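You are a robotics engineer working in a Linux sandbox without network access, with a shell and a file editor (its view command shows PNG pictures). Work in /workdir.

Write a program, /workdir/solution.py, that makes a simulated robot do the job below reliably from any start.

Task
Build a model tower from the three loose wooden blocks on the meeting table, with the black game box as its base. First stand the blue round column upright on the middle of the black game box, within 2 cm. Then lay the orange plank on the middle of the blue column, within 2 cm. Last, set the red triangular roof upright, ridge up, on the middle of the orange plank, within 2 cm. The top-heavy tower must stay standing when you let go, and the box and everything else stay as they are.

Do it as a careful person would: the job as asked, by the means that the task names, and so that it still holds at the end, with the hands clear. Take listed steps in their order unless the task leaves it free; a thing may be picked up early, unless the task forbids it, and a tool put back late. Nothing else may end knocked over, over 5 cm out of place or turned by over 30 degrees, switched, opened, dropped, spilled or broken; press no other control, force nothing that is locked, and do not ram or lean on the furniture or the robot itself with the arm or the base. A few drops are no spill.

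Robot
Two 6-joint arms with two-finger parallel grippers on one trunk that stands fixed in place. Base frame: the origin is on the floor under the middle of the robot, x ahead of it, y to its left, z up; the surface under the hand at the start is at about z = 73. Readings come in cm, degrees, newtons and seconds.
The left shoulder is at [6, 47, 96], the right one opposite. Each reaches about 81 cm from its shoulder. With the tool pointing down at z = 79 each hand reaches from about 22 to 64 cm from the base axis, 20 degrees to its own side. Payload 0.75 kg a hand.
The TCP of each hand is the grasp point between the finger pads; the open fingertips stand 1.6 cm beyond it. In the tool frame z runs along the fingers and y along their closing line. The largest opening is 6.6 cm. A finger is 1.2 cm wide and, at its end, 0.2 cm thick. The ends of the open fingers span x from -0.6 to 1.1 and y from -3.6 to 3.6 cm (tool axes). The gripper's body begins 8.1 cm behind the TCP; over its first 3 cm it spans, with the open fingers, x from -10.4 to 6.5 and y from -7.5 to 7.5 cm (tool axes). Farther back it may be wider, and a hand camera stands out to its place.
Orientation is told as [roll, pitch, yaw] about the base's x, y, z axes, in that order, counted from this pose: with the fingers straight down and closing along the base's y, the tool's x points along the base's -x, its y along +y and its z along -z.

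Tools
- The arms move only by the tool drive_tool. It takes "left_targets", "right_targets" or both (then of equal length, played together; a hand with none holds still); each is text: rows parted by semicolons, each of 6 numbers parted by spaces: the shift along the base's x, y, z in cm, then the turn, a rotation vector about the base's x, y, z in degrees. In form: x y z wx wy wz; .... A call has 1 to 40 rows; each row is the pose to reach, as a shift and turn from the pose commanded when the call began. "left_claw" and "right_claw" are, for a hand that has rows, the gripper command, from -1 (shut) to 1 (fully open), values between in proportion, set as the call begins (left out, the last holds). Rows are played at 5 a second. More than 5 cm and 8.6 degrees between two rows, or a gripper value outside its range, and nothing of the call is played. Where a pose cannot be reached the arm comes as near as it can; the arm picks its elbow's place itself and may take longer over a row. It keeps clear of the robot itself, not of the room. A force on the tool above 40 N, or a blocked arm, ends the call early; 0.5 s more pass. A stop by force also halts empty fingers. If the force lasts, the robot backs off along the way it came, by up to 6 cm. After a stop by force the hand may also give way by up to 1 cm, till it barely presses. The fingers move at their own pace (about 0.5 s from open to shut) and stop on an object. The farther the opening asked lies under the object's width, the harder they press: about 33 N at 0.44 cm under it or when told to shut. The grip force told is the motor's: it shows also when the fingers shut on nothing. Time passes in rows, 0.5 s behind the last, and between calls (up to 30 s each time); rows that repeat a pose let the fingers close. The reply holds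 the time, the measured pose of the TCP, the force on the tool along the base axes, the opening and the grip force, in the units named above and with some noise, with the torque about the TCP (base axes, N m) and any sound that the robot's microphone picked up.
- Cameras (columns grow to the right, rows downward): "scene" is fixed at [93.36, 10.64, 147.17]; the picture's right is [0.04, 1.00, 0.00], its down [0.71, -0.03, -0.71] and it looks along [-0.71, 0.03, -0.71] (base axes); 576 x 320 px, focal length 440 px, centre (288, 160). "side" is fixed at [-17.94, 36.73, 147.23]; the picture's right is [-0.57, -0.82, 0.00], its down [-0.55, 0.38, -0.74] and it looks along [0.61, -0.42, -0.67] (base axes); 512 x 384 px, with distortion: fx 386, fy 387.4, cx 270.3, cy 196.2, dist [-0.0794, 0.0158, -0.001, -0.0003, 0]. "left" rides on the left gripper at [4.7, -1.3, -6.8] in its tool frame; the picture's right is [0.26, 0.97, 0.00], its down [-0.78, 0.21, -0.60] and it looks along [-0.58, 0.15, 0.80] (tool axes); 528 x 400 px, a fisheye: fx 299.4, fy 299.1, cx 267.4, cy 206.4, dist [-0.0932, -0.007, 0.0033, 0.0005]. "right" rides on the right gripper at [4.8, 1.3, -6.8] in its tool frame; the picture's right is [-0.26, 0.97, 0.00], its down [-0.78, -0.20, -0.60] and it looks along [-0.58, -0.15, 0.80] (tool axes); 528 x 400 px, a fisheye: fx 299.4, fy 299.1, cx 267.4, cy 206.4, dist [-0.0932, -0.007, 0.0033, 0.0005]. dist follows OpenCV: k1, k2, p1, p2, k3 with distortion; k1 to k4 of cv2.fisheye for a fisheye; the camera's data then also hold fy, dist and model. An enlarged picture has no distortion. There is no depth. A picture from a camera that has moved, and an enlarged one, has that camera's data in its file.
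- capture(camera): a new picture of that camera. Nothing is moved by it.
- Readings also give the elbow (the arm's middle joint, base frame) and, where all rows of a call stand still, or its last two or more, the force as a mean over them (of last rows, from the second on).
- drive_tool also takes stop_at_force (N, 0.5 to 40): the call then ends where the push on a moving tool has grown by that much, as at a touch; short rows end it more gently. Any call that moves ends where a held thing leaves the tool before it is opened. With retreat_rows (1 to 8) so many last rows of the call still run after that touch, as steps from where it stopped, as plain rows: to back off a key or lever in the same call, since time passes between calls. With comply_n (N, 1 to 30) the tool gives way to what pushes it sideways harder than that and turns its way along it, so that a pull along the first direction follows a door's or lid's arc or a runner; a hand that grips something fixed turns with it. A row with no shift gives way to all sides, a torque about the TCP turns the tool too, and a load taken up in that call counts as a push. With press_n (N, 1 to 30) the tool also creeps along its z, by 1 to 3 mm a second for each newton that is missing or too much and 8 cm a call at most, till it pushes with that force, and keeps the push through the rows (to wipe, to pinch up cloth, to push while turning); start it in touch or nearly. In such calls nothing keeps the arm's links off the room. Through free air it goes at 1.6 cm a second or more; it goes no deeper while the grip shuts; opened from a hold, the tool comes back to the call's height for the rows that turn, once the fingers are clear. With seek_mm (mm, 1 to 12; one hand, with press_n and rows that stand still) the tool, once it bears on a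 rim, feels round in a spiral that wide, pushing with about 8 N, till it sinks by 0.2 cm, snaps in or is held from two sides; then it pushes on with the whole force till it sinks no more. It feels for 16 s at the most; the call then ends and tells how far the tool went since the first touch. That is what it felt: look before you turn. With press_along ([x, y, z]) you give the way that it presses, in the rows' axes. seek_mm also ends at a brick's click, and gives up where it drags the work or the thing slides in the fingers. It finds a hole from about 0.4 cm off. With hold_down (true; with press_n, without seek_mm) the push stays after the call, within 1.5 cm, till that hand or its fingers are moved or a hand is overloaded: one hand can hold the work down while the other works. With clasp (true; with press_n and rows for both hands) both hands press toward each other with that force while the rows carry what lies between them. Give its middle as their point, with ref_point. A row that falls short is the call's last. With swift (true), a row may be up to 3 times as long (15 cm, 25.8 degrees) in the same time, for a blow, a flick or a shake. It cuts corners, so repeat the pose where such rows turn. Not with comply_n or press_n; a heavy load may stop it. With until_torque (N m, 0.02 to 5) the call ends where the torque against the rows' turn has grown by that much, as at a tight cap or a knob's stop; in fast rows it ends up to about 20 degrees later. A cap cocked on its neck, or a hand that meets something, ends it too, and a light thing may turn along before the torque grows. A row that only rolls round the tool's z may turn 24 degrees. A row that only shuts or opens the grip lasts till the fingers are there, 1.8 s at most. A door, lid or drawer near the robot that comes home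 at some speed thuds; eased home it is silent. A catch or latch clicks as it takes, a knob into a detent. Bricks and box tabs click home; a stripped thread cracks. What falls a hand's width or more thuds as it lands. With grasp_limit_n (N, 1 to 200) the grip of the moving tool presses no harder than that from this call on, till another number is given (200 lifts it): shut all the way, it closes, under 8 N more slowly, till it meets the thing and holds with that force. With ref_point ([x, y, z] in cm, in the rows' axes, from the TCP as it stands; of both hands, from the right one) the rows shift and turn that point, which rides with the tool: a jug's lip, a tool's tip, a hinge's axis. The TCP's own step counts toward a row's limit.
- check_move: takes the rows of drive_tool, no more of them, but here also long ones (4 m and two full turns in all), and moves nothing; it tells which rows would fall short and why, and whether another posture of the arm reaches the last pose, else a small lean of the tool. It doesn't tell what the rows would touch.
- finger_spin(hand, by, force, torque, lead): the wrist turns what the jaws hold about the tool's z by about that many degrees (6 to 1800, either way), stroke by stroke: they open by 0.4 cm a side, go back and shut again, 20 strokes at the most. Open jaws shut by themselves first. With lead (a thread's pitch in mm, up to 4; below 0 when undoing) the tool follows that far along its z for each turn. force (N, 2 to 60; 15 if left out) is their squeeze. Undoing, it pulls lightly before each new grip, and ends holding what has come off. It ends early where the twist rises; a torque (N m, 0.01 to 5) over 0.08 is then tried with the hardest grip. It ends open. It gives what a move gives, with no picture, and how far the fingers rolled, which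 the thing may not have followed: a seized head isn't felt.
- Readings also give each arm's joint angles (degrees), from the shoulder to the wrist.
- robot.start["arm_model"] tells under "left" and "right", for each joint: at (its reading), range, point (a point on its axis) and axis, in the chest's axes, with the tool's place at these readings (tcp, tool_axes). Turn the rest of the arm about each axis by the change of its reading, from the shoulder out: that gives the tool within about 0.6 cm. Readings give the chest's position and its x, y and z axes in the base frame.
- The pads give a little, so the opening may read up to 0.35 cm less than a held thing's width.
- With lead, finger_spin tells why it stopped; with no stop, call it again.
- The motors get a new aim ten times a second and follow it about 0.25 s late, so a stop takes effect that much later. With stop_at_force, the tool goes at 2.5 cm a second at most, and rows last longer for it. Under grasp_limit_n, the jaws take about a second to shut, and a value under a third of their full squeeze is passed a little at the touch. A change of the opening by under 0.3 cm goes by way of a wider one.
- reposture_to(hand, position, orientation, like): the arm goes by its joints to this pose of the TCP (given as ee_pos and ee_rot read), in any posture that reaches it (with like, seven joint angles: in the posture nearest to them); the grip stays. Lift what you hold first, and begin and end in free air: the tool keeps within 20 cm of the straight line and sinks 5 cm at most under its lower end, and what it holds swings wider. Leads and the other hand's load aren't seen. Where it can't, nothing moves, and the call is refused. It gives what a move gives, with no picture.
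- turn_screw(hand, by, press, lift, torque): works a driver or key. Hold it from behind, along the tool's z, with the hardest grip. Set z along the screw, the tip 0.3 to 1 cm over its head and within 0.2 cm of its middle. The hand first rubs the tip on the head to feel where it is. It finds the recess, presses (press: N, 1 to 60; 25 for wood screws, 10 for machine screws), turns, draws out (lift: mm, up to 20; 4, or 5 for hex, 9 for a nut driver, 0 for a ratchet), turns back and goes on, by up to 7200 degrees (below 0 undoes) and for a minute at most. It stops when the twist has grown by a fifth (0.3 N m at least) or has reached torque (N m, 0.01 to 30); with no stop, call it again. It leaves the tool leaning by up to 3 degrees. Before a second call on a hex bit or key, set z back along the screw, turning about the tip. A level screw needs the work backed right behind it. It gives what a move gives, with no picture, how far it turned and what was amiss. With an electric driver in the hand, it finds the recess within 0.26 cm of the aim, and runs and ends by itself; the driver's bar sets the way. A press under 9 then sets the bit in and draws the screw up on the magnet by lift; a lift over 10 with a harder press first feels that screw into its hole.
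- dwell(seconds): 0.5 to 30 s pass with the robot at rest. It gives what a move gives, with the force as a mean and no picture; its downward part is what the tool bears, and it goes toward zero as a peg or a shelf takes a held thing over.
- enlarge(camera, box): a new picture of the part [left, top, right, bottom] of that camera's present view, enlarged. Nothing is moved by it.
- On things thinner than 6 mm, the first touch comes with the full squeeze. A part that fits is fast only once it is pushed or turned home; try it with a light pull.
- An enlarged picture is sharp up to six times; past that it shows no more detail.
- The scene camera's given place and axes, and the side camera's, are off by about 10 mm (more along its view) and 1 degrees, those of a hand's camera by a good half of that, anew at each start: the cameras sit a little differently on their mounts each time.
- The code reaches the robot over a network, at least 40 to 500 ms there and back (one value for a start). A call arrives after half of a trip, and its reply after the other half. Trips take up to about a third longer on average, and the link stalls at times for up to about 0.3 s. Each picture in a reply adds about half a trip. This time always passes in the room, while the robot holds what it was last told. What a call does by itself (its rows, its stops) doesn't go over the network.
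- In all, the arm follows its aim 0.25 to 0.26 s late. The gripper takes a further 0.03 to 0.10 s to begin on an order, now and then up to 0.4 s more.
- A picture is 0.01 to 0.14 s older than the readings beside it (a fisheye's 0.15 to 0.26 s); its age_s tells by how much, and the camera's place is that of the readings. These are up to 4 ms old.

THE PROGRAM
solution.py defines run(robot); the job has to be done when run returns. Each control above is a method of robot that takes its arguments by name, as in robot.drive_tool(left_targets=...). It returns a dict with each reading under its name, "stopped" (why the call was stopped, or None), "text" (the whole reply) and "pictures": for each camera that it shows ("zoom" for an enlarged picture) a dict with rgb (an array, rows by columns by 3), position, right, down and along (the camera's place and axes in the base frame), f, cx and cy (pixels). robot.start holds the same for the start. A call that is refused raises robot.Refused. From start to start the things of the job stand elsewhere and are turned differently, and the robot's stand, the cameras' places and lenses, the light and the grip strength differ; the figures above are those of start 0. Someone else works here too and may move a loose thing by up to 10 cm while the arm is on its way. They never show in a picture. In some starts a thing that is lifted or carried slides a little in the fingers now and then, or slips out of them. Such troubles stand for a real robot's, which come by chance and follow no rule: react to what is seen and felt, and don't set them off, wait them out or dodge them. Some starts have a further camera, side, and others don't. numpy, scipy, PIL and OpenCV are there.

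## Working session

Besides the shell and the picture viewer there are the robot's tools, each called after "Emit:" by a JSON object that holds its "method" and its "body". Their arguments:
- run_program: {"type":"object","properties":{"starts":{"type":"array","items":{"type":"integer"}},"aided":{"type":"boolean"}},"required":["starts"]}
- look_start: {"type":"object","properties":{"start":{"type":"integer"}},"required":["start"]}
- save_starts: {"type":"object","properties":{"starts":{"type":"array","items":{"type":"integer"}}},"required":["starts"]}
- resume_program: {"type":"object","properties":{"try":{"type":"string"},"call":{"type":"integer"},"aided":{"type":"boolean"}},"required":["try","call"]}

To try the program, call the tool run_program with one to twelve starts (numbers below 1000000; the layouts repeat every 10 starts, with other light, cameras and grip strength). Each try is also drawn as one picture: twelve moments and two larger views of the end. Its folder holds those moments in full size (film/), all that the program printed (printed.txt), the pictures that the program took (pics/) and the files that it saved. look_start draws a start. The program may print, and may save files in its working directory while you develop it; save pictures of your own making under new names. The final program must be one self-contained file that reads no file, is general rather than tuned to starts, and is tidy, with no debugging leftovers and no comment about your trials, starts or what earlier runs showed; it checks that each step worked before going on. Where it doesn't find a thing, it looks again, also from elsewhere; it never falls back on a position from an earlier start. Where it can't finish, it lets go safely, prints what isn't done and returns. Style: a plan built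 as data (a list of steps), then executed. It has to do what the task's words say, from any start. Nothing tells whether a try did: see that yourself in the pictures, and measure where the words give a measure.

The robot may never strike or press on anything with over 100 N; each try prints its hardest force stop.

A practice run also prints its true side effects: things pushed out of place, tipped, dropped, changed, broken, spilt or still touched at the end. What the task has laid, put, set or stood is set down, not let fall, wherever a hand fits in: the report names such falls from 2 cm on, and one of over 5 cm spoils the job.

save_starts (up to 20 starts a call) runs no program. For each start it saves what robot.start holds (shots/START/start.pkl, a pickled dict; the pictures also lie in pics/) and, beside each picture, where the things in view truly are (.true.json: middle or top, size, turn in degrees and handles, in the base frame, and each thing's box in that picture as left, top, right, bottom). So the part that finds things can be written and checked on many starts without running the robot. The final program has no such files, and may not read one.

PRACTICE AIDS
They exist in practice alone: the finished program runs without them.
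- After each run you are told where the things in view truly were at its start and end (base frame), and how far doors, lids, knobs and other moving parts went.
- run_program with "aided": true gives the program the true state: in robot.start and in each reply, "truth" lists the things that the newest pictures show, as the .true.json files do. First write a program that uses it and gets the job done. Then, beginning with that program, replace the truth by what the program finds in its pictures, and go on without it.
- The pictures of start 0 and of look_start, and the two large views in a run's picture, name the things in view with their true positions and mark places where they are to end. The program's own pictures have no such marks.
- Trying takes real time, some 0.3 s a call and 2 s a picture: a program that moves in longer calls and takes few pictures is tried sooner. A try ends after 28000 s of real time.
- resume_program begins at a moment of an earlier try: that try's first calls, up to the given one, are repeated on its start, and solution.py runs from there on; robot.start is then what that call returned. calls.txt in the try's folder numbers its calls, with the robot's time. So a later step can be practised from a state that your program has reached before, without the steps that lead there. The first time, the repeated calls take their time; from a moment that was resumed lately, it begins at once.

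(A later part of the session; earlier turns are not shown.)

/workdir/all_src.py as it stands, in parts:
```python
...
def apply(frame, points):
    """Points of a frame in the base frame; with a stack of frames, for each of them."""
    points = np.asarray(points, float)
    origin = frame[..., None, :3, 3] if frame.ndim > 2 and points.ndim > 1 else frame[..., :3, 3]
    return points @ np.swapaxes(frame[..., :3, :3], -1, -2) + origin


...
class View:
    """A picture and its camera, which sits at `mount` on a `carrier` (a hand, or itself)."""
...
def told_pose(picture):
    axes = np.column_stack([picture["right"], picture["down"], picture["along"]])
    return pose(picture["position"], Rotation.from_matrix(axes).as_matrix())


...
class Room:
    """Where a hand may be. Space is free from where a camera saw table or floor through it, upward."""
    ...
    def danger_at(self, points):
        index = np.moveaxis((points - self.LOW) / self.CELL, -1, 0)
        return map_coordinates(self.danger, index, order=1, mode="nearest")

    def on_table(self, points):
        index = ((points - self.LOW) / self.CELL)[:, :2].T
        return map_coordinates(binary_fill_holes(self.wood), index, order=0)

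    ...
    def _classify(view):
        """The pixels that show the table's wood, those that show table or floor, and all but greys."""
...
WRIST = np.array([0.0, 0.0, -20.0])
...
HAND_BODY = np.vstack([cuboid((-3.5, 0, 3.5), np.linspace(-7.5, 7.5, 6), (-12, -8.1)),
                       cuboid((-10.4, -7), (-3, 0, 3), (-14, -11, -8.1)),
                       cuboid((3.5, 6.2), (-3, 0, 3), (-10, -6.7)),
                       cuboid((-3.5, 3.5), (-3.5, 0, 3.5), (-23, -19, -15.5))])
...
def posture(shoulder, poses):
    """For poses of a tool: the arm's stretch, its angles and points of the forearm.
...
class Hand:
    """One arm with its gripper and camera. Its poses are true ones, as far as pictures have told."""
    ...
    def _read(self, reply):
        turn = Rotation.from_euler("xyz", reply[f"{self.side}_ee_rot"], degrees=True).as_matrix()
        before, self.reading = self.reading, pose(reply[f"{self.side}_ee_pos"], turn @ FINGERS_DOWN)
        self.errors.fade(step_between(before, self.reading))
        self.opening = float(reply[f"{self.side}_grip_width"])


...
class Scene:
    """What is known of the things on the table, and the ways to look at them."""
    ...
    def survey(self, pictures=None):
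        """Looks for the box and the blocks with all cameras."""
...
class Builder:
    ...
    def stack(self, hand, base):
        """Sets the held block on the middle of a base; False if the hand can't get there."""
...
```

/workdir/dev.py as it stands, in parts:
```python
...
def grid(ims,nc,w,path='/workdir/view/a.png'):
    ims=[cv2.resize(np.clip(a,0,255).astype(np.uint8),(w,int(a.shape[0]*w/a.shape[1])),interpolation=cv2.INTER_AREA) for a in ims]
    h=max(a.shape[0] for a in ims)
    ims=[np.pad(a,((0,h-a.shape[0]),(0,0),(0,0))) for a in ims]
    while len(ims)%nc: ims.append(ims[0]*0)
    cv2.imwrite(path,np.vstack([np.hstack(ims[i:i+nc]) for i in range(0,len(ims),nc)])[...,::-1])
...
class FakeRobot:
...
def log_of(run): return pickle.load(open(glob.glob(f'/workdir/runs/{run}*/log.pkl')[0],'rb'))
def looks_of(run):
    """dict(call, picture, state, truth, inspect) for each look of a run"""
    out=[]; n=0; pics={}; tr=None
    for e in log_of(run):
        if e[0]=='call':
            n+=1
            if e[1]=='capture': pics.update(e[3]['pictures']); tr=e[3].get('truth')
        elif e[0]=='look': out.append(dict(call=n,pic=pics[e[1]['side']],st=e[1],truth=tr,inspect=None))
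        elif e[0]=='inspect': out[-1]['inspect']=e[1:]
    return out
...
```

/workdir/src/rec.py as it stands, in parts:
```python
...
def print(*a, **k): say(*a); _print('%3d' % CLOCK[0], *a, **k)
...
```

```bash
cd /workdir; cat > t_tmp.py <<'EOF'
from dev import *
for run in ('021_start82','021_start83','021_start86'):
    n=0; print(run)
    for e in log_of(run):
        if e[0]=='call':
            n+=1
            if e[1]=='drive_tool' and 'left_targets' in e[2] and e[3]['left_ee_pos'][2]<77:
                r=e[3]; print(n, e[2]['left_targets'].split(';')[-1], r['left_ee_pos'], r['left_ft_force'], r['left_joint angles'], r['stopped'])
EOF
OMP_NUM_THREADS=1 python t_tmp.py
```

```text
021_start82
17  -0.117 -0.319 -1.121 0.255 0.227 0.005 [51.2, 12.89, 76.31] [-12.3, 11.8, 4.8] [41.9, 51.6, 0.0, 67.4, -17.4, 53.6, 57.4] None
18 0.094 -0.275 -0.877 0.432 0.148 -0.082 [51.24, 12.68, 75.34] [-17.1, 17.5, 4.6] [42.1, 53.3, 0.0, 66.0, -17.7, 53.7, 57.5] None
22 0.163 0.860 0.121 0.686 0.072 0.462 [51.51, 13.08, 75.33] [3.6, -4.4, 0.2] [41.8, 53.4, 0.0, 65.9, -18.1, 53.9, 57.6] None
23 0.040 0.679 0.034 0.186 0.103 0.038 [51.36, 13.52, 74.99] [14.7, -15.8, 0.5] [41.6, 53.3, 0.0, 66.6, -18.2, 53.9, 57.6] None
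24  0.224 0.913 0.460 -0.196 -0.254 0.006 [51.25, 14.26, 74.98] [14.8, -18.9, -3.2] [41.0, 52.2, 0.0, 68.9, -18.4, 52.7, 57.2] None
25 0.281 0.543 0.209 -0.204 -0.104 0.124 [51.46, 14.82, 75.01] [16.0, -18.6, -4.5] [40.4, 52.0, 0.0, 69.4, -18.4, 52.5, 56.4] None
26 0.347 0.521 0.439 -0.611 -0.430 0.392 [51.77, 15.65, 74.98] [16.8, -17.2, -4.1] [39.4, 51.5, 0.0, 70.4, -18.1, 51.8, 56.1] None
27 0.326 0.580 0.468 -0.232 -0.539 -0.302 [52.11, 16.66, 75.02] [18.0, -16.5, -8.4] [38.4, 50.7, 0.0, 72.1, -18.3, 50.6, 55.5] None
28 0.336 0.435 0.426 -0.278 -0.280 -0.305 [52.43, 17.1, 75.46] [17.9, -15.8, -8.3] [37.8, 49.8, 0.0, 72.9, -18.3, 49.8, 54.6] None
29 0.426 0.832 -0.016 0.045 0.216 0.202 [53.04, 17.99, 75.42] [16.6, -13.2, -7.7] [36.6, 49.7, 0.0, 73.2, -18.2, 49.3, 53.5] None
30 0.282 0.747 0.022 0.020 0.277 0.099 [53.3, 18.53, 75.49] [19.0, -14.2, -8.7] [35.9, 49.6, 0.0, 73.3, -18.1, 49.4, 52.9] None
31 0.272 0.490 -0.050 -0.089 0.116 -0.028 [53.51, 19.09, 75.51] [19.4, -15.0, -8.0] [35.3, 49.4, 0.0, 73.6, -17.7, 49.3, 52.0] None
32 0.332 0.417 -0.070 -0.172 -0.077 -0.059 [53.73, 19.46, 75.47] [19.6, -13.4, -7.9] [34.7, 49.3, 0.0, 73.8, -17.3, 48.9, 51.2] None
33 0.343 0.390 -0.040 0.056 -0.038 -0.040 [53.97, 19.89, 75.48] [7.5, -7.5, -6.5] [34.1, 49.2, 0.0, 73.9, -17.1, 48.9, 50.5] None
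34 0.444 0.347 -0.042 0.112 -0.286 0.018 [54.25, 20.31, 75.54] [-5.8, 2.5, -3.2] [33.6, 49.2, 0.0, 73.8, -17.3, 48.9, 50.1] None
35 0.394 0.308 -0.076 -0.052 -0.066 -0.018 [54.81, 20.5, 75.88] [-9.4, 6.5, -1.8] [33.1, 49.2, 0.0, 73.1, -17.3, 48.9, 49.5] None
36 0.226 0.424 -0.444 0.113 0.382 0.042 [55.24, 20.82, 75.93] [-3.4, 1.4, -0.4] [32.6, 49.2, 0.0, 73.0, -17.3, 48.4, 49.2] None
37  0.467 0.743 -0.496 0.342 0.868 -0.076 [55.95, 21.42, 76.24] [-18.3, 10.5, 4.0] [31.4, 49.2, 0.0, 72.4, -16.5, 48.4, 47.5] None
65  -0.158 0.023 -1.517 0.326 0.426 0.005 [58.16, 18.49, 76.0] [-11.9, 6.0, 5.6] [28.4, 55.6, 0.0, 58.9, 1.1, 53.9, -17.9] None
66 0.009 -0.041 -0.893 0.166 -0.096 0.008 [58.18, 18.56, 75.26] [-8.5, 4.6, 5.5] [28.3, 56.4, 0.0, 58.9, 0.9, 53.1, -17.9] None
67 -0.012 -0.112 -0.151 0.006 -0.103 0.083 [58.1, 18.6, 74.84] [-21.8, 12.6, 5.1] [28.3, 56.9, 0.0, 58.8, 0.9, 53.1, -17.9] None
68 0.067 -0.152 0.271 -0.157 -0.388 0.098 [58.34, 18.35, 74.9] [6.7, -2.8, 1.9] [28.6, 56.9, 0.0, 58.7, 0.3, 52.3, -16.8] None
69 -0.175 0.097 0.214 -0.009 0.583 -0.426 [58.01, 18.42, 74.83] [-19.2, 10.7, 2.1] [28.6, 56.9, 0.0, 58.6, 0.6, 53.3, -17.3] None
72 0.129 0.105 0.342 -0.135 -0.281 -0.295 [58.06, 18.36, 74.88] [13.3, -7.2, 0.4] [28.6, 56.9, 0.0, 58.6, 0.8, 53.1, -18.1] None
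75 0.044 0.120 0.353 0.064 -0.158 0.338 [58.09, 18.47, 74.85] [15.1, -9.1, -3.3] [28.5, 56.9, 0.0, 58.7, 0.8, 53.1, -18.2] None
77 0.344 0.343 0.138 0.024 0.060 0.162 [58.13, 18.99, 74.8] [-2.0, 0.5, -2.2] [28.0, 56.9, 0.0, 58.6, 0.8, 53.8, -18.2] None
78 0.658 0.175 0.410 -0.269 -0.656 -0.029 [58.65, 19.3, 75.12] [-13.7, 5.8, -2.5] [27.5, 56.9, 0.0, 58.0, 0.8, 53.8, -18.8] None
79 0.424 0.220 0.002 -0.039 0.050 -0.041 [59.45, 19.3, 75.97] [-22.6, 9.5, 2.3] [27.2, 57.0, 0.0, 56.3, 0.9, 54.4, -19.2] None
80 0.059 0.448 -0.763 0.341 0.856 -0.054 [59.7, 19.68, 75.87] [-26.0, 11.2, 3.1] [26.6, 57.5, 0.0, 55.4, 1.3, 55.3, -20.1] None
81 0.279 0.295 -0.374 0.113 0.315 0.045 [59.91, 20.04, 75.49] [-25.5, 11.7, 4.2] [26.2, 58.3, 0.0, 54.6, 1.5, 55.5, -20.4] None
82 0.357 0.241 -0.285 0.277 0.209 -0.059 [60.27, 20.14, 75.19] [-27.6, 12.3, 4.2] [26.0, 59.5, 0.0, 52.6, 1.3, 56.7, -20.4] None
83 0.392 0.304 -0.035 -0.057 0.061 -0.038 [60.69, 20.4, 75.2] [-27.1, 12.3, 3.9] [25.5, 60.4, 0.0, 50.8, 1.6, 57.8, -21.2] None
84 0.371 0.359 0.002 0.013 -0.229 -0.025 [61.0, 20.69, 75.19] [-28.8, 13.3, 4.8] [25.1, 60.8, 0.0, 49.9, 1.7, 58.2, -21.7] None
85 0.440 0.240 -0.036 -0.009 0.012 0.029 [61.19, 20.53, 75.12] [-31.1, 10.4, 4.2] [25.1, 61.6, 0.0, 48.5, 1.8, 59.0, -21.8] None
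86 0.697 0.651 0.080 -0.023 -0.321 0.191 [61.5, 20.33, 75.15] [-34.3, 8.0, 4.9] [25.0, 62.4, 0.0, 46.8, 2.3, 59.6, -22.1] None
87 0.618 0.600 -0.016 0.219 -0.005 0.116 [61.73, 20.19, 75.06] [-17.0, 8.0, 0.9] [25.0, 63.8, 0.0, 44.2, 2.4, 61.2, -22.4] stopped in row 1 (left hand): the force on the tool passed its limit at 40 N (the readings are from after the stop); the commanded pose is now the measured one
021_start83
17 -0.265 -0.060 -0.880 0.222 0.108 -0.024 [56.82, 18.0, 76.34] [5.8, -3.7, 5.2] [32.0, 51.2, 0.0, 67.9, -9.2, 46.3, 29.6] None
18 -0.273 -0.057 -0.930 0.175 0.117 -0.195 [56.52, 17.95, 75.41] [5.8, -2.8, 4.8] [32.2, 52.0, 0.0, 68.5, -9.4, 45.0, 30.1] None
22 0.189 0.808 0.070 0.030 -0.139 -0.417 [56.33, 18.39, 74.85] [14.1, -9.9, 4.2] [31.9, 52.0, 0.0, 69.6, -9.4, 44.2, 29.0] None
23 0.265 0.658 0.272 -0.099 -0.177 0.212 [56.33, 18.43, 74.85] [16.7, -16.7, 1.3] [31.8, 51.9, 0.0, 69.8, -9.2, 44.0, 28.4] None
24  0.530 1.273 0.553 -0.175 -0.386 0.839 [56.54, 19.61, 74.88] [15.7, -15.0, -0.8] [30.6, 51.1, 0.0, 71.4, -9.2, 43.2, 28.1] None
25 0.273 0.510 0.258 -0.034 -0.172 0.083 [57.17, 20.97, 74.9] [18.8, -11.8, -3.2] [29.1, 51.0, 0.0, 71.5, -9.1, 43.2, 27.1] None
26 -0.081 -0.338 0.508 -0.429 -0.419 -0.522 [57.03, 21.03, 74.88] [22.3, -13.2, -7.4] [29.1, 50.6, 0.0, 72.3, -9.0, 42.6, 27.0] None
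27 0.344 0.502 0.528 -0.198 -0.331 -0.363 [57.15, 21.43, 75.05] [19.3, -10.5, -9.2] [28.6, 50.4, 0.0, 72.4, -8.7, 42.8, 25.9] None
28 0.286 0.493 0.175 -0.159 -0.228 0.002 [57.38, 21.99, 75.2] [18.2, -11.1, -8.8] [27.8, 50.1, 0.0, 72.8, -8.0, 42.6, 24.6] None
29 0.344 0.424 0.210 -0.005 -0.535 0.004 [57.67, 22.34, 75.45] [19.9, -11.0, -8.3] [27.4, 49.7, 0.0, 73.0, -8.0, 42.3, 24.3] None
30 0.230 0.465 -0.024 0.123 -0.053 0.027 [57.94, 22.86, 75.47] [18.2, -10.5, -7.4] [26.8, 49.7, 0.0, 73.0, -7.8, 42.1, 23.4] None
31 0.193 0.409 -0.058 0.099 -0.018 0.215 [58.15, 23.21, 75.49] [15.6, -8.9, -7.8] [26.5, 49.7, 0.0, 73.0, -8.5, 42.1, 23.7] None
32 0.447 0.880 -0.078 -0.319 0.268 -0.021 [58.62, 24.1, 75.47] [20.7, -9.9, -6.9] [25.2, 49.6, 0.0, 73.2, -7.4, 41.5, 21.7] None
57  0.047 -0.044 -1.023 0.131 -0.606 0.088 [59.64, 22.12, 76.73] [4.3, -2.0, 5.5] [26.5, 51.2, 0.0, 67.3, -6.7, 45.2, 18.0] None
58  -0.460 0.036 -1.376 0.423 0.691 -0.254 [59.3, 22.23, 75.4] [6.3, -2.1, 4.9] [26.5, 52.2, 0.0, 68.1, -6.8, 43.9, 17.8] None
62 0.440 0.619 0.046 0.302 0.233 0.456 [59.14, 22.68, 74.94] [-21.4, 10.8, 4.3] [26.3, 52.8, 0.0, 67.8, -7.2, 45.0, 18.0] None
63 0.537 0.490 0.205 -0.231 -0.245 0.141 [59.75, 23.27, 75.14] [-7.1, 2.4, 3.8] [25.5, 53.1, 0.0, 66.6, -6.9, 45.6, 17.0] None
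64 0.464 0.382 0.226 -0.562 -0.561 0.160 [60.07, 23.63, 75.16] [-11.4, 5.4, 3.4] [24.9, 53.1, 0.0, 66.6, -6.4, 45.1, 16.6] None
65 0.355 0.387 0.095 0.055 -0.087 -0.142 [60.56, 24.06, 75.42] [-23.4, 8.7, 3.4] [24.3, 53.1, 0.0, 66.1, -6.1, 45.1, 15.8] None
66 0.221 0.337 -0.053 0.191 0.124 -0.276 [60.76, 24.33, 75.42] [-22.7, 9.4, 3.9] [23.9, 53.2, 0.0, 65.9, -6.0, 45.2, 14.7] None
67  0.641 0.770 -0.054 0.025 0.191 0.368 [61.36, 25.05, 75.28] [-23.9, 9.5, 3.5] [23.0, 54.0, 0.0, 64.6, -5.8, 45.7, 13.9] None
68  0.707 0.708 0.086 -0.075 0.141 0.039 [62.05, 25.79, 75.36] [-25.2, 9.0, 5.0] [21.9, 54.7, 0.0, 63.0, -5.1, 46.6, 12.7] None
69 0.727 0.577 0.006 0.200 0.007 -0.278 [62.7, 26.15, 75.38] [-26.2, 8.9, 3.8] [21.3, 55.7, 0.0, 60.7, -4.7, 47.9, 11.7] None
70 0.413 0.390 -0.015 0.093 0.016 -0.044 [62.88, 26.02, 75.34] [-29.9, 7.0, 5.8] [21.3, 56.3, 0.0, 59.7, -4.3, 48.5, 11.3] None
71  0.648 0.904 0.026 0.334 -0.302 -0.024 [63.08, 25.92, 75.32] [-35.3, 2.5, 6.9] [21.3, 56.8, 0.0, 58.6, -3.9, 49.0, 10.8] None
021_start86
16 0.110 -0.084 -0.950 -0.099 -0.071 0.160 [58.88, 18.72, 76.8] [-19.5, 10.8, 4.6] [30.9, 58.7, 0.0, 51.0, -9.3, 62.1, -138.3] None
17 0.141 -0.186 -0.875 -0.112 -0.296 0.332 [59.13, 18.56, 76.04] [-19.6, 12.1, 6.1] [30.9, 60.2, 0.0, 49.5, -9.3, 62.0, -137.7] None
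18  -0.018 -0.117 -1.031 0.045 -0.296 -0.055 [59.33, 18.37, 75.39] [0.2, -0.2, 4.6] [31.0, 60.7, 0.0, 49.9, -9.8, 60.1, -136.9] None
19 -0.227 0.072 -0.377 0.299 0.723 -0.177 [59.05, 18.5, 74.66] [-22.2, 13.5, 3.6] [31.1, 61.5, 0.0, 49.8, -9.8, 60.3, -136.9] None
22 0.127 0.026 0.344 0.240 0.357 -0.176 [59.09, 18.38, 74.89] [-22.5, 13.2, 4.3] [31.1, 61.7, 0.0, 48.8, -9.6, 61.4, -137.6] None
23 0.092 0.125 0.116 0.094 -0.084 0.177 [59.11, 18.45, 74.88] [-22.1, 13.3, 3.5] [31.0, 61.8, 0.0, 48.7, -9.5, 61.5, -137.8] None
24 0.068 0.055 0.128 0.006 -0.209 0.354 [59.13, 18.53, 74.88] [-16.7, 10.0, 2.8] [31.0, 61.8, 0.0, 48.7, -9.5, 61.6, -137.6] None
28 0.019 0.879 0.128 0.223 0.128 0.034 [58.96, 19.02, 74.46] [12.3, -9.4, -2.5] [30.6, 61.5, 0.0, 50.2, -9.5, 60.7, -137.6] None
29 0.116 0.661 0.257 0.007 -0.025 -0.106 [58.9, 19.29, 74.49] [21.3, -17.4, -2.1] [30.5, 61.1, 0.0, 50.9, -9.7, 60.6, -138.0] None
30  0.275 1.046 0.531 -0.285 -0.265 0.225 [59.13, 20.73, 74.49] [21.1, -14.5, -3.5] [29.0, 60.2, 0.0, 52.7, -9.4, 60.0, -139.1] None
31 0.117 0.529 0.534 -0.377 -0.804 -0.200 [59.17, 21.72, 74.47] [23.8, -13.9, -7.4] [28.2, 59.0, 0.0, 55.2, -9.6, 58.4, -139.5] None
32 0.217 0.453 0.555 -0.460 -0.619 -0.306 [59.44, 22.32, 74.86] [23.7, -13.2, -8.0] [27.5, 57.9, 0.0, 56.6, -9.6, 57.3, -140.5] None
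33 0.152 0.755 0.166 -0.292 -0.095 0.147 [59.47, 22.98, 75.02] [24.1, -12.8, -7.3] [26.9, 57.1, 0.0, 58.0, -9.6, 56.6, -141.0] None
34 0.202 0.493 -0.018 -0.225 0.020 0.061 [59.66, 23.55, 75.09] [16.7, -9.4, -8.2] [26.1, 56.6, 0.0, 59.0, -8.9, 55.7, -141.8] None
35 0.196 0.408 -0.061 0.309 0.062 -0.020 [59.86, 23.91, 75.12] [-4.0, 0.5, -6.5] [25.7, 56.6, 0.0, 58.9, -8.9, 55.8, -142.2] None
36 0.329 0.911 -0.091 0.156 0.051 -0.142 [60.25, 24.81, 75.17] [12.7, -6.9, -4.6] [24.8, 56.5, 0.0, 58.9, -9.0, 55.8, -143.1] None
37 0.330 0.847 -0.140 -0.098 0.015 -0.186 [60.62, 25.63, 75.17] [20.0, -10.6, -6.9] [23.8, 56.5, 0.0, 59.0, -8.8, 55.5, -144.1] None
38 0.409 0.833 -0.139 -0.184 0.205 -0.190 [60.89, 26.19, 75.16] [9.8, -5.7, -4.7] [23.0, 56.5, 0.0, 58.9, -8.2, 55.4, -145.7] None
```

View /workdir/runs/021_start82/film.png

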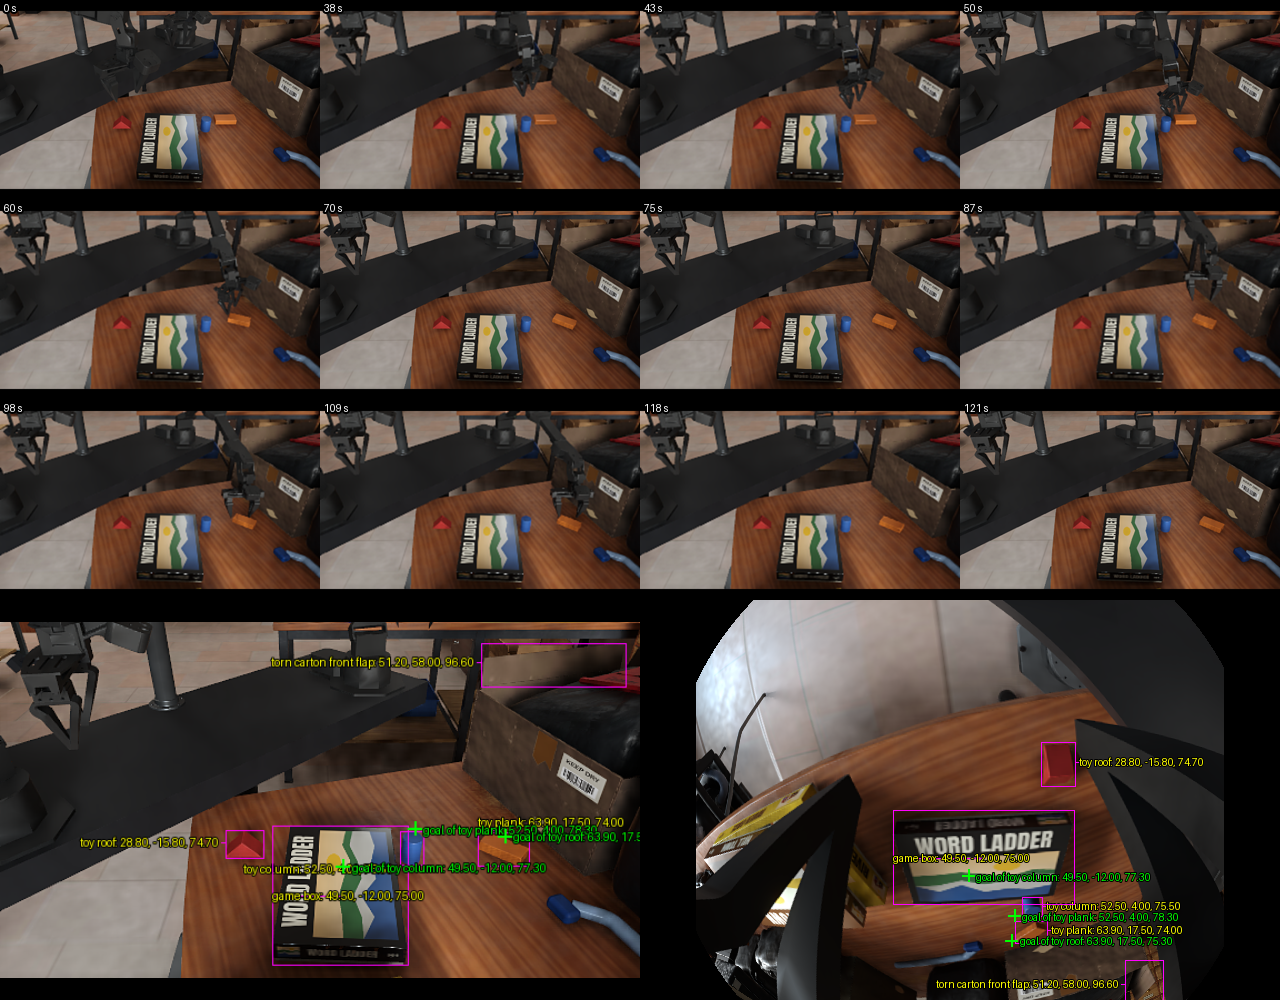

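```bash
cd /workdir; ls runs/021_start82/film runs/021_start82/pics | head -60; cat > t_tmp.py <<'EOF'
from dev import *
import glob
fs=sorted(glob.glob('runs/021_start82/film/*'))
a=cv2.imread(fs[9]); print(fs[9],a.shape)
fs3=sorted(glob.glob('runs/021_start83/film/*')); b=cv2.imread(fs3[9])
cv2.imwrite('view/a.png',np.vstack([cv2.resize(x,None,fx=1280/x.shape[1],fy=1280/x.shape[1],interpolation=cv2.INTER_CUBIC) for x in (a,b)]))
EOF
python t_tmp.py
```

```text
runs/021_start82/film:
00_0s.png
01_38s.png
02_43s.png
03_50s.png
04_60s.png
05_70s.png
06_75s.png
07_87s.png
08_98s.png
09_109s.png
10_118s.png
11_121s.png

runs/021_start82/pics:
000_left.json
000_left.png
000_right.json
000_right.png
000_scene.json
000_scene.png
000_side.json
000_side.png
005_left.json
005_left.png
018_left.json
018_left.png
024_left.json
024_left.png
025_scene.json
025_scene.png
047_scene.json
047_scene.png
048_side.json
048_side.png
050_left.json
050_left.png
052_right.json
052_right.png
053_scene.json
053_scene.png
057_left.json
057_left.png
073_left.json
073_left.png
082_left.json
082_left.png
085_left.json
085_left.png
087_scene.json
087_scene.png
102_scene.json
102_scene.png
103_side.json
103_side.png
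105_left.json
105_left.png
107_right.json
107_right.png
runs/021_start82/film/09_109s.png (400, 640, 3)
```

View /workdir/view/a.png

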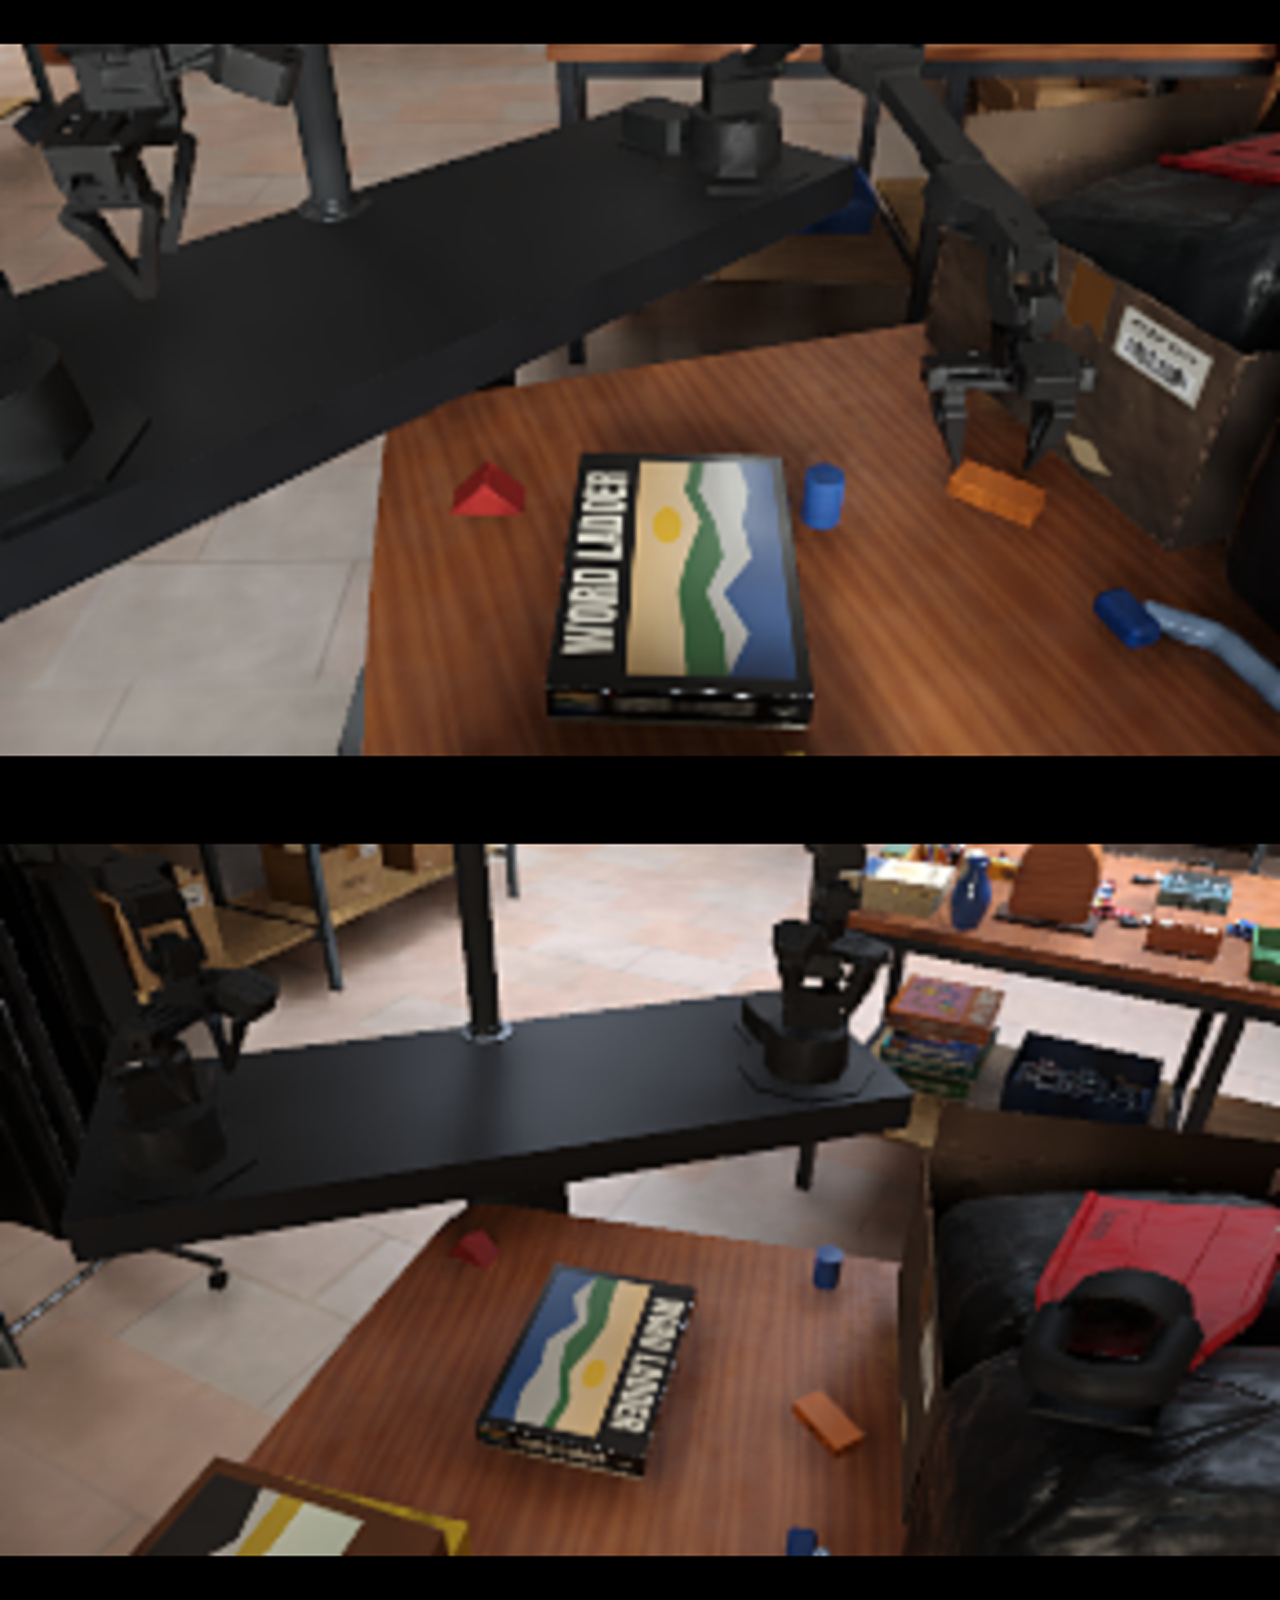

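```bash
cd /workdir; cat > t_touch.py <<'EOF'
from dev import *
import matplotlib; matplotlib.use('Agg'); import matplotlib.pyplot as plt
fig,ax=plt.subplots(2,3,figsize=(18,12))
for k,(run,call) in enumerate((('021_start82',85),('021_start83',70))):
    L=log_of(run); st=L[0][1]; r=FakeRobot(st); hands=[Hand(r,'left'),Hand(r,'right')]; sc=Scene(r,hands); sc.survey(st['pictures'])
    rep=[e for e in L if e[0]=='call'][call-1][3]; h=hands[0]
    look=[e[1] for e in L if e[0]=='look'][-1]; h._read(rep); h.errors.values=look['errors'][0]
    t=h.pose; body=apply(t,HAND_BODY); fa=posture(h.shoulder,t)[2]; R=sc.room
    print(run,t[:3,3],rep['left_elbow'],'wrist',apply(t,WRIST),'danger body',R.danger_at(body).max(),body[np.argmax(R.danger_at(body))],'forearm',R.danger_at(fa),fa[:,2])
    for j,z in enumerate((83,89,95)):
        iz=int((z-73)/1.5); a=ax[k,j]; a.imshow(R.danger[:,:,iz].T,origin='lower',extent=[9-.75,90-.75,-63-.75,63-.75],vmin=0,vmax=1); a.set_ylim(0,60); a.set_xlim(15,85); a.set_title(f'{run} z{z}')
        a.contour(R.ground[...,0],R.ground[...,1],R.wood,[.5],colors='w')
        m=abs(body[:,2]-z)<3.1; a.plot(*body[m,:2].T,'r.'); m=abs(fa[:,2]-z)<3.1; a.plot(*fa[m,:2].T,'m.'); a.plot(*np.array([rep['left_elbow'],apply(t,WRIST)])[:,:2].T,'c-')
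plt.tight_layout(); plt.savefig('view/a.png',dpi=80)
EOF
OMP_NUM_THREADS=1 python t_touch.py
```

```text
Traceback (most recent call last):
  File "/workdir/t_touch.py", line 2, in <module>
    import matplotlib; matplotlib.use('Agg'); import matplotlib.pyplot as plt
    ^^^^^^^^^^^^^^^^^
ModuleNotFoundError: No module named 'matplotlib'
```

View /workdir/view/a.png

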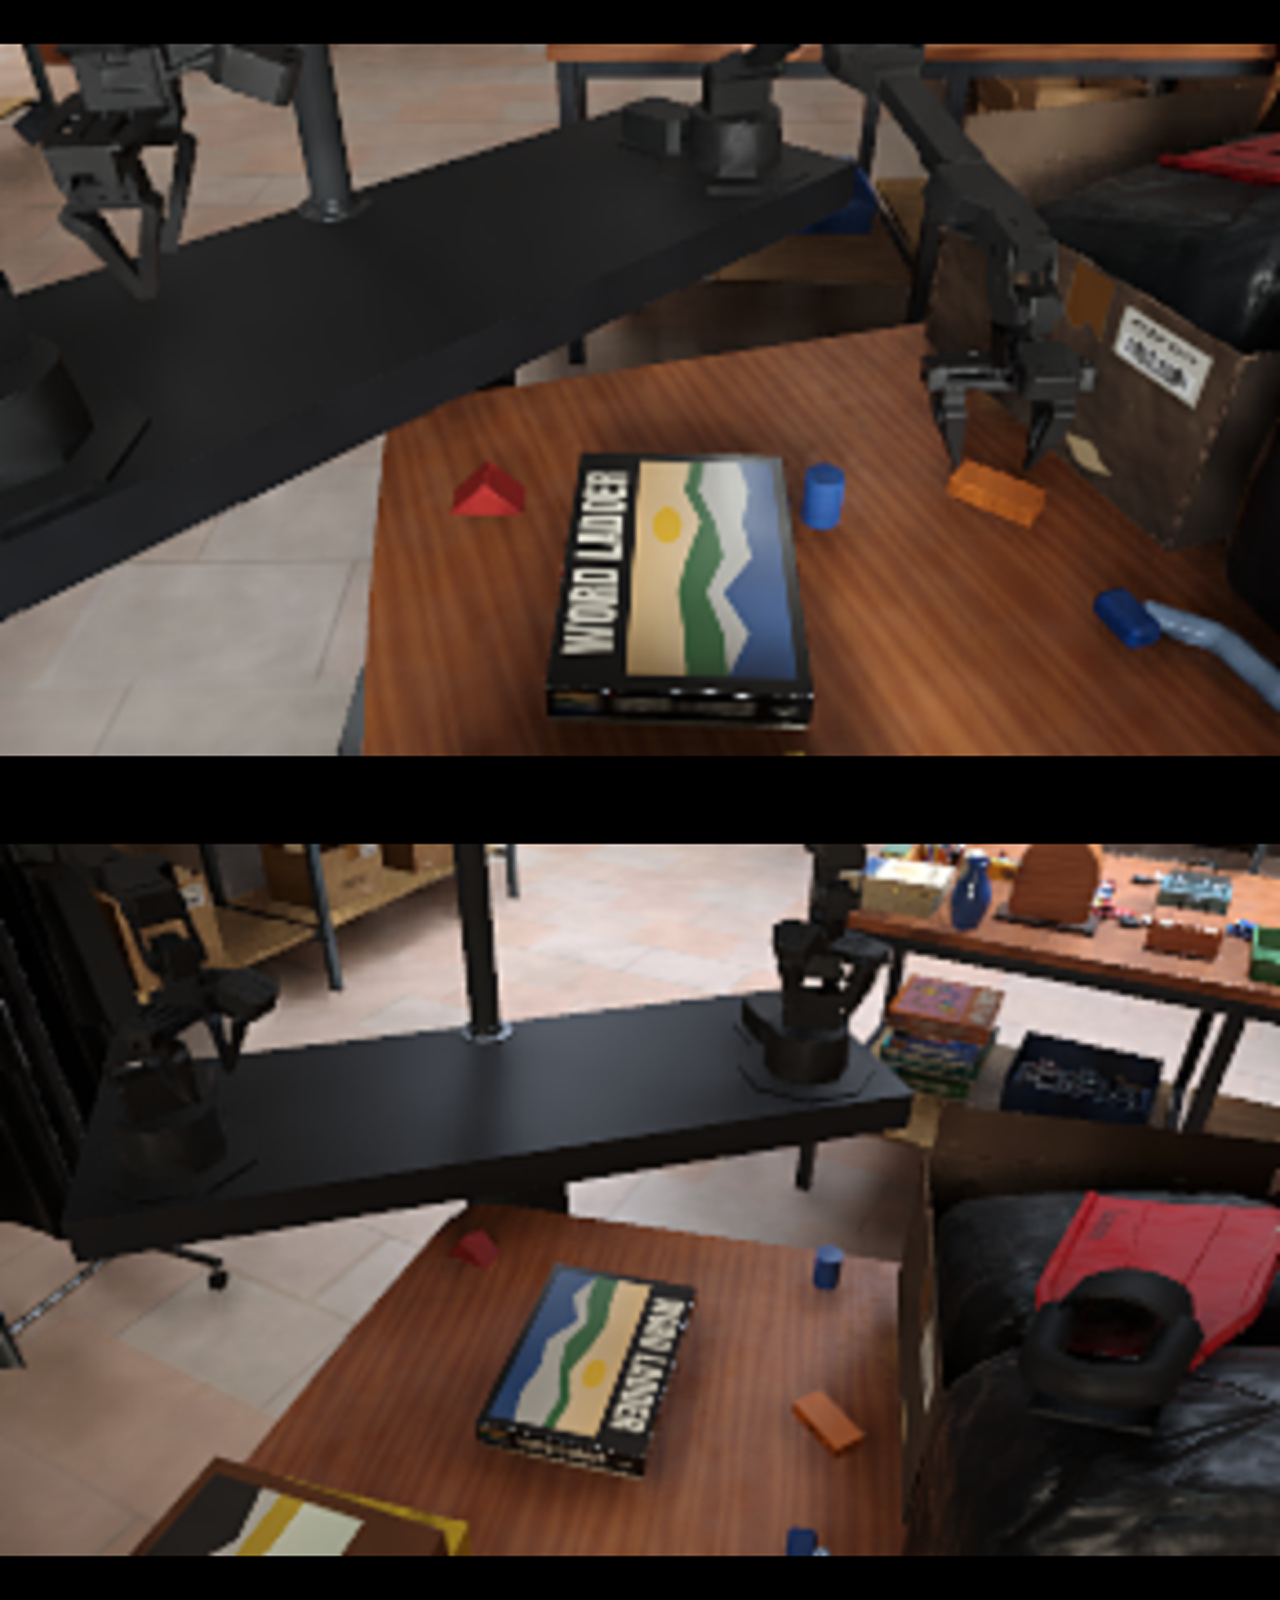

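```bash
cd /workdir; cat > t_touch.py <<'EOF'
from dev import *
ims=[]
for k,(run,call) in enumerate((('021_start82',85),('021_start83',70))):
    L=log_of(run); st=L[0][1]; r=FakeRobot(st); hands=[Hand(r,'left'),Hand(r,'right')]; sc=Scene(r,hands); sc.survey(st['pictures'])
    rep=[e for e in L if e[0]=='call'][call-1][3]; h=hands[0]
    look=[e[1] for e in L if e[0]=='look'][-1]; h._read(rep); h.errors.values=look['errors'][0]
    t=h.pose; body=apply(t,HAND_BODY); fa=posture(h.shoulder,t)[2]; R=sc.room
    print(run,t[:3,3],rep['left_elbow'],'wrist',apply(t,WRIST),'danger body',R.danger_at(body).max(),body[np.argmax(R.danger_at(body))],'forearm',R.danger_at(fa),fa)
    for j,z in enumerate((74,83,89,95)):
        X,Y=np.meshgrid(np.arange(25,80,.125),np.arange(5,55,.125),indexing='ij'); P=np.stack([X,Y,X*0+z],-1)
        im=np.repeat((R.danger_at(P)*255)[...,None],3,-1); im[...,1]+=40*R.on_table(P.reshape(-1,3)).reshape(X.shape); im=np.ascontiguousarray(np.clip(im,0,255).astype(np.uint8))
        px=lambda p:(int((p[1]-5)*8),int((p[0]-25)*8))
        for p in body[abs(body[:,2]-z)<3.1]: cv2.circle(im,px(p),2,(255,0,0),-1)
        for p in fa[abs(fa[:,2]-z)<3.1]: cv2.circle(im,px(p),2,(255,0,255),-1)
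        cv2.line(im,px(rep['left_elbow']),px(apply(t,WRIST)),(0,200,255)); cv2.putText(im,f'{run} z{z}',(5,15),0,.5,(255,255,0)); ims.append(im)
grid(ims,4,400)
EOF
OMP_NUM_THREADS=1 python t_touch.py
```

```text
021_start82 [60.83 19.67 75.36] [32.49, 34.61, 105.02] wrist [57.55 23.52 94.71] danger body 0.0024283910542898766 [57.38 28.05 83.44] forearm [0. 0. 0. 0. 0. 0.] [[52.09 22.71 93.59]
 [54.58 28.17 93.59]
 [47.87 24.63 95.47]
 [50.36 30.09 95.47]
 [43.66 26.55 97.35]
 [46.14 32.01 97.35]]
021_start83 [62.65 26.1  75.48] [32.29, 36.68, 107.7] wrist [57.78 27.44 94.83] danger body 0.5827010459048914 [65.85 33.05 84.18] forearm [0. 0. 0. 0. 0. 0.] [[52.49 26.23 93.96]
 [54.61 31.84 93.96]
 [48.26 27.83 96.09]
 [50.38 33.44 96.09]
 [44.02 29.43 98.22]
 [46.15 35.04 98.22]]
```

View /workdir/view/a.png

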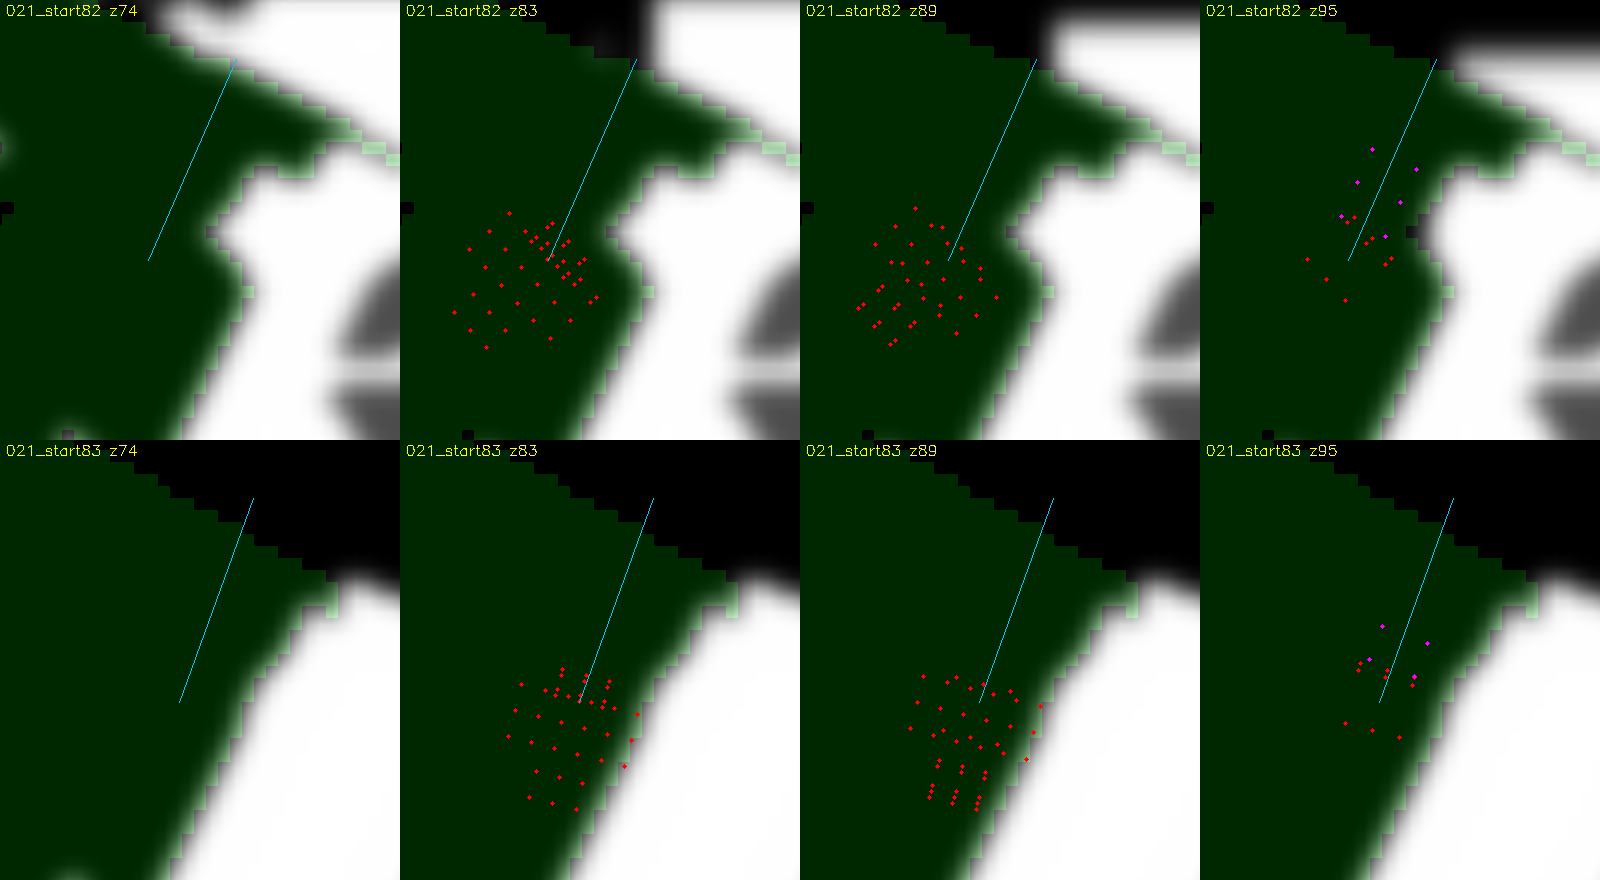

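```bash
cd /workdir; cat > t_tmp.py <<'EOF'
from dev import *
L=log_of('021_start82'); st=L[0][1]; ims=[]
for name,p in st['pictures'].items():
    v=View(p,told_pose(p)); wood,bare,col=Room._classify(v)
    a=v.rgb*1.5; b=a.copy(); b[bare]=b[bare]*.5+[0,90,0]; b[wood]+= [0,0,90]
    r,g,bl=np.moveaxis(cv2.GaussianBlur(v.rgb,(0,0),1.5),-1,0); red=(r-g)/(r+20)
    c=cv2.applyColorMap(np.uint8(np.clip(red/.5,0,1)*255),cv2.COLORMAP_TURBO)[...,::-1]
    ims+=[a,b,c]
grid(ims,3,540)
EOF
OMP_NUM_THREADS=1 python t_tmp.py; ls shots | wc -l; ls shots | sort -n | tr '\n' ' '; cat t_room.py
```

```text
41
0 1 2 3 4 5 6 7 8 9 10 11 12 13 14 15 16 17 18 19 20 21 22 23 24 25 26 27 28 29 30 31 32 33 34 35 36 37 38 39 106 from dev import *
import time
def survey(n):
    s,T=load(n); views=[];lids=[]
    for c in s['pictures']:
        v=start_view(s,c); sl=(.5,.5,.5,2,2,4) if c in('left','right') else (.7,.7,.7,.6,.6,.6)
        v.screens={PLATE:np.eye(4)}
        g=find_lid(v,sl); views.append(v); lids.append(g)
    ok=[g for g in lids if g]
    lid=moved(ok[0].pose,np.mean([step_between(ok[0].pose,g.pose) for g in ok],0))
    for v,g in zip(views,lids):
        if g: v.carrier=lid@inverse(g.pose)@v.carrier
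        v.screens={PLATE:np.eye(4),BOX:lid}
    poses={PLATE:np.eye(4),BOX:lid}
    msg=f'{n} lid {step_between(true_lid(T),lid)[[0,1,5]]}' if 'game box' in T else ''
    for k,b in BL.items():
        f=find_block(views,b,lid,None,[])
        if f is not None: poses[b]=f
        msg+=f' | {k[4:]} '+('NONE' if f is None else '?' if k not in T else f'{step_between(true_block(T[k]),f)[:2]}')
    R=Room()
    for v in views: v.screens=poses; R.add(v)
    return msg,R,poses,T
if __name__=='__main__':
  ims=[]; out={}
  for n in map(int,sys.argv[1:]):
    t=time.time(); msg,R,poses,T=survey(n); print(msg,round(time.time()-t),flush=True)
    out[n]=(R.free,R.taken,R.wood,R.danger,{b.name:p for b,p in poses.items()})
    h=(~np.logical_or.accumulate(R.free,axis=2)).sum(2)*1.5
    im=np.dstack([np.clip(h*10,0,255)*np.where(R.taken,1,.5),R.wood*90+np.clip(h*10,0,255)*np.where(R.taken,0,.5),np.clip(h*10,0,255)*np.where(R.taken,0,.5)]).astype(np.uint8)
    im=cv2.resize(im,None,fx=6,fy=6,interpolation=cv2.INTER_NEAREST)
    px=lambda p:np.int32(((p[...,:2]-R.LOW[:2])/1.5+.5)*6)[...,::-1]
    for b,p in poses.items(): cv2.polylines(im,[cv2.convexHull(px(apply(p,b.corners)).copy())],True,(255,255,0))
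    for k,t in T.items():
        if 'size' in t and k not in BL and k!='game box': cv2.polylines(im,[cv2.convexHull(px(apply(true_block(t),cuboid((-t['size'][0]/2,t['size'][0]/2),(-t['size'][1]/2,t['size'][1]/2),(0,)))).copy())],True,(0,255,255))
    for p in R.spots(poses): cv2.circle(im,tuple(px(p)),2,(255,255,255),-1)
    ims.append(im[::-1,::-1])
  grid(ims,4,490); pickle.dump(out,open(f'rooms{sys.argv[1]}.pkl','wb'))
```

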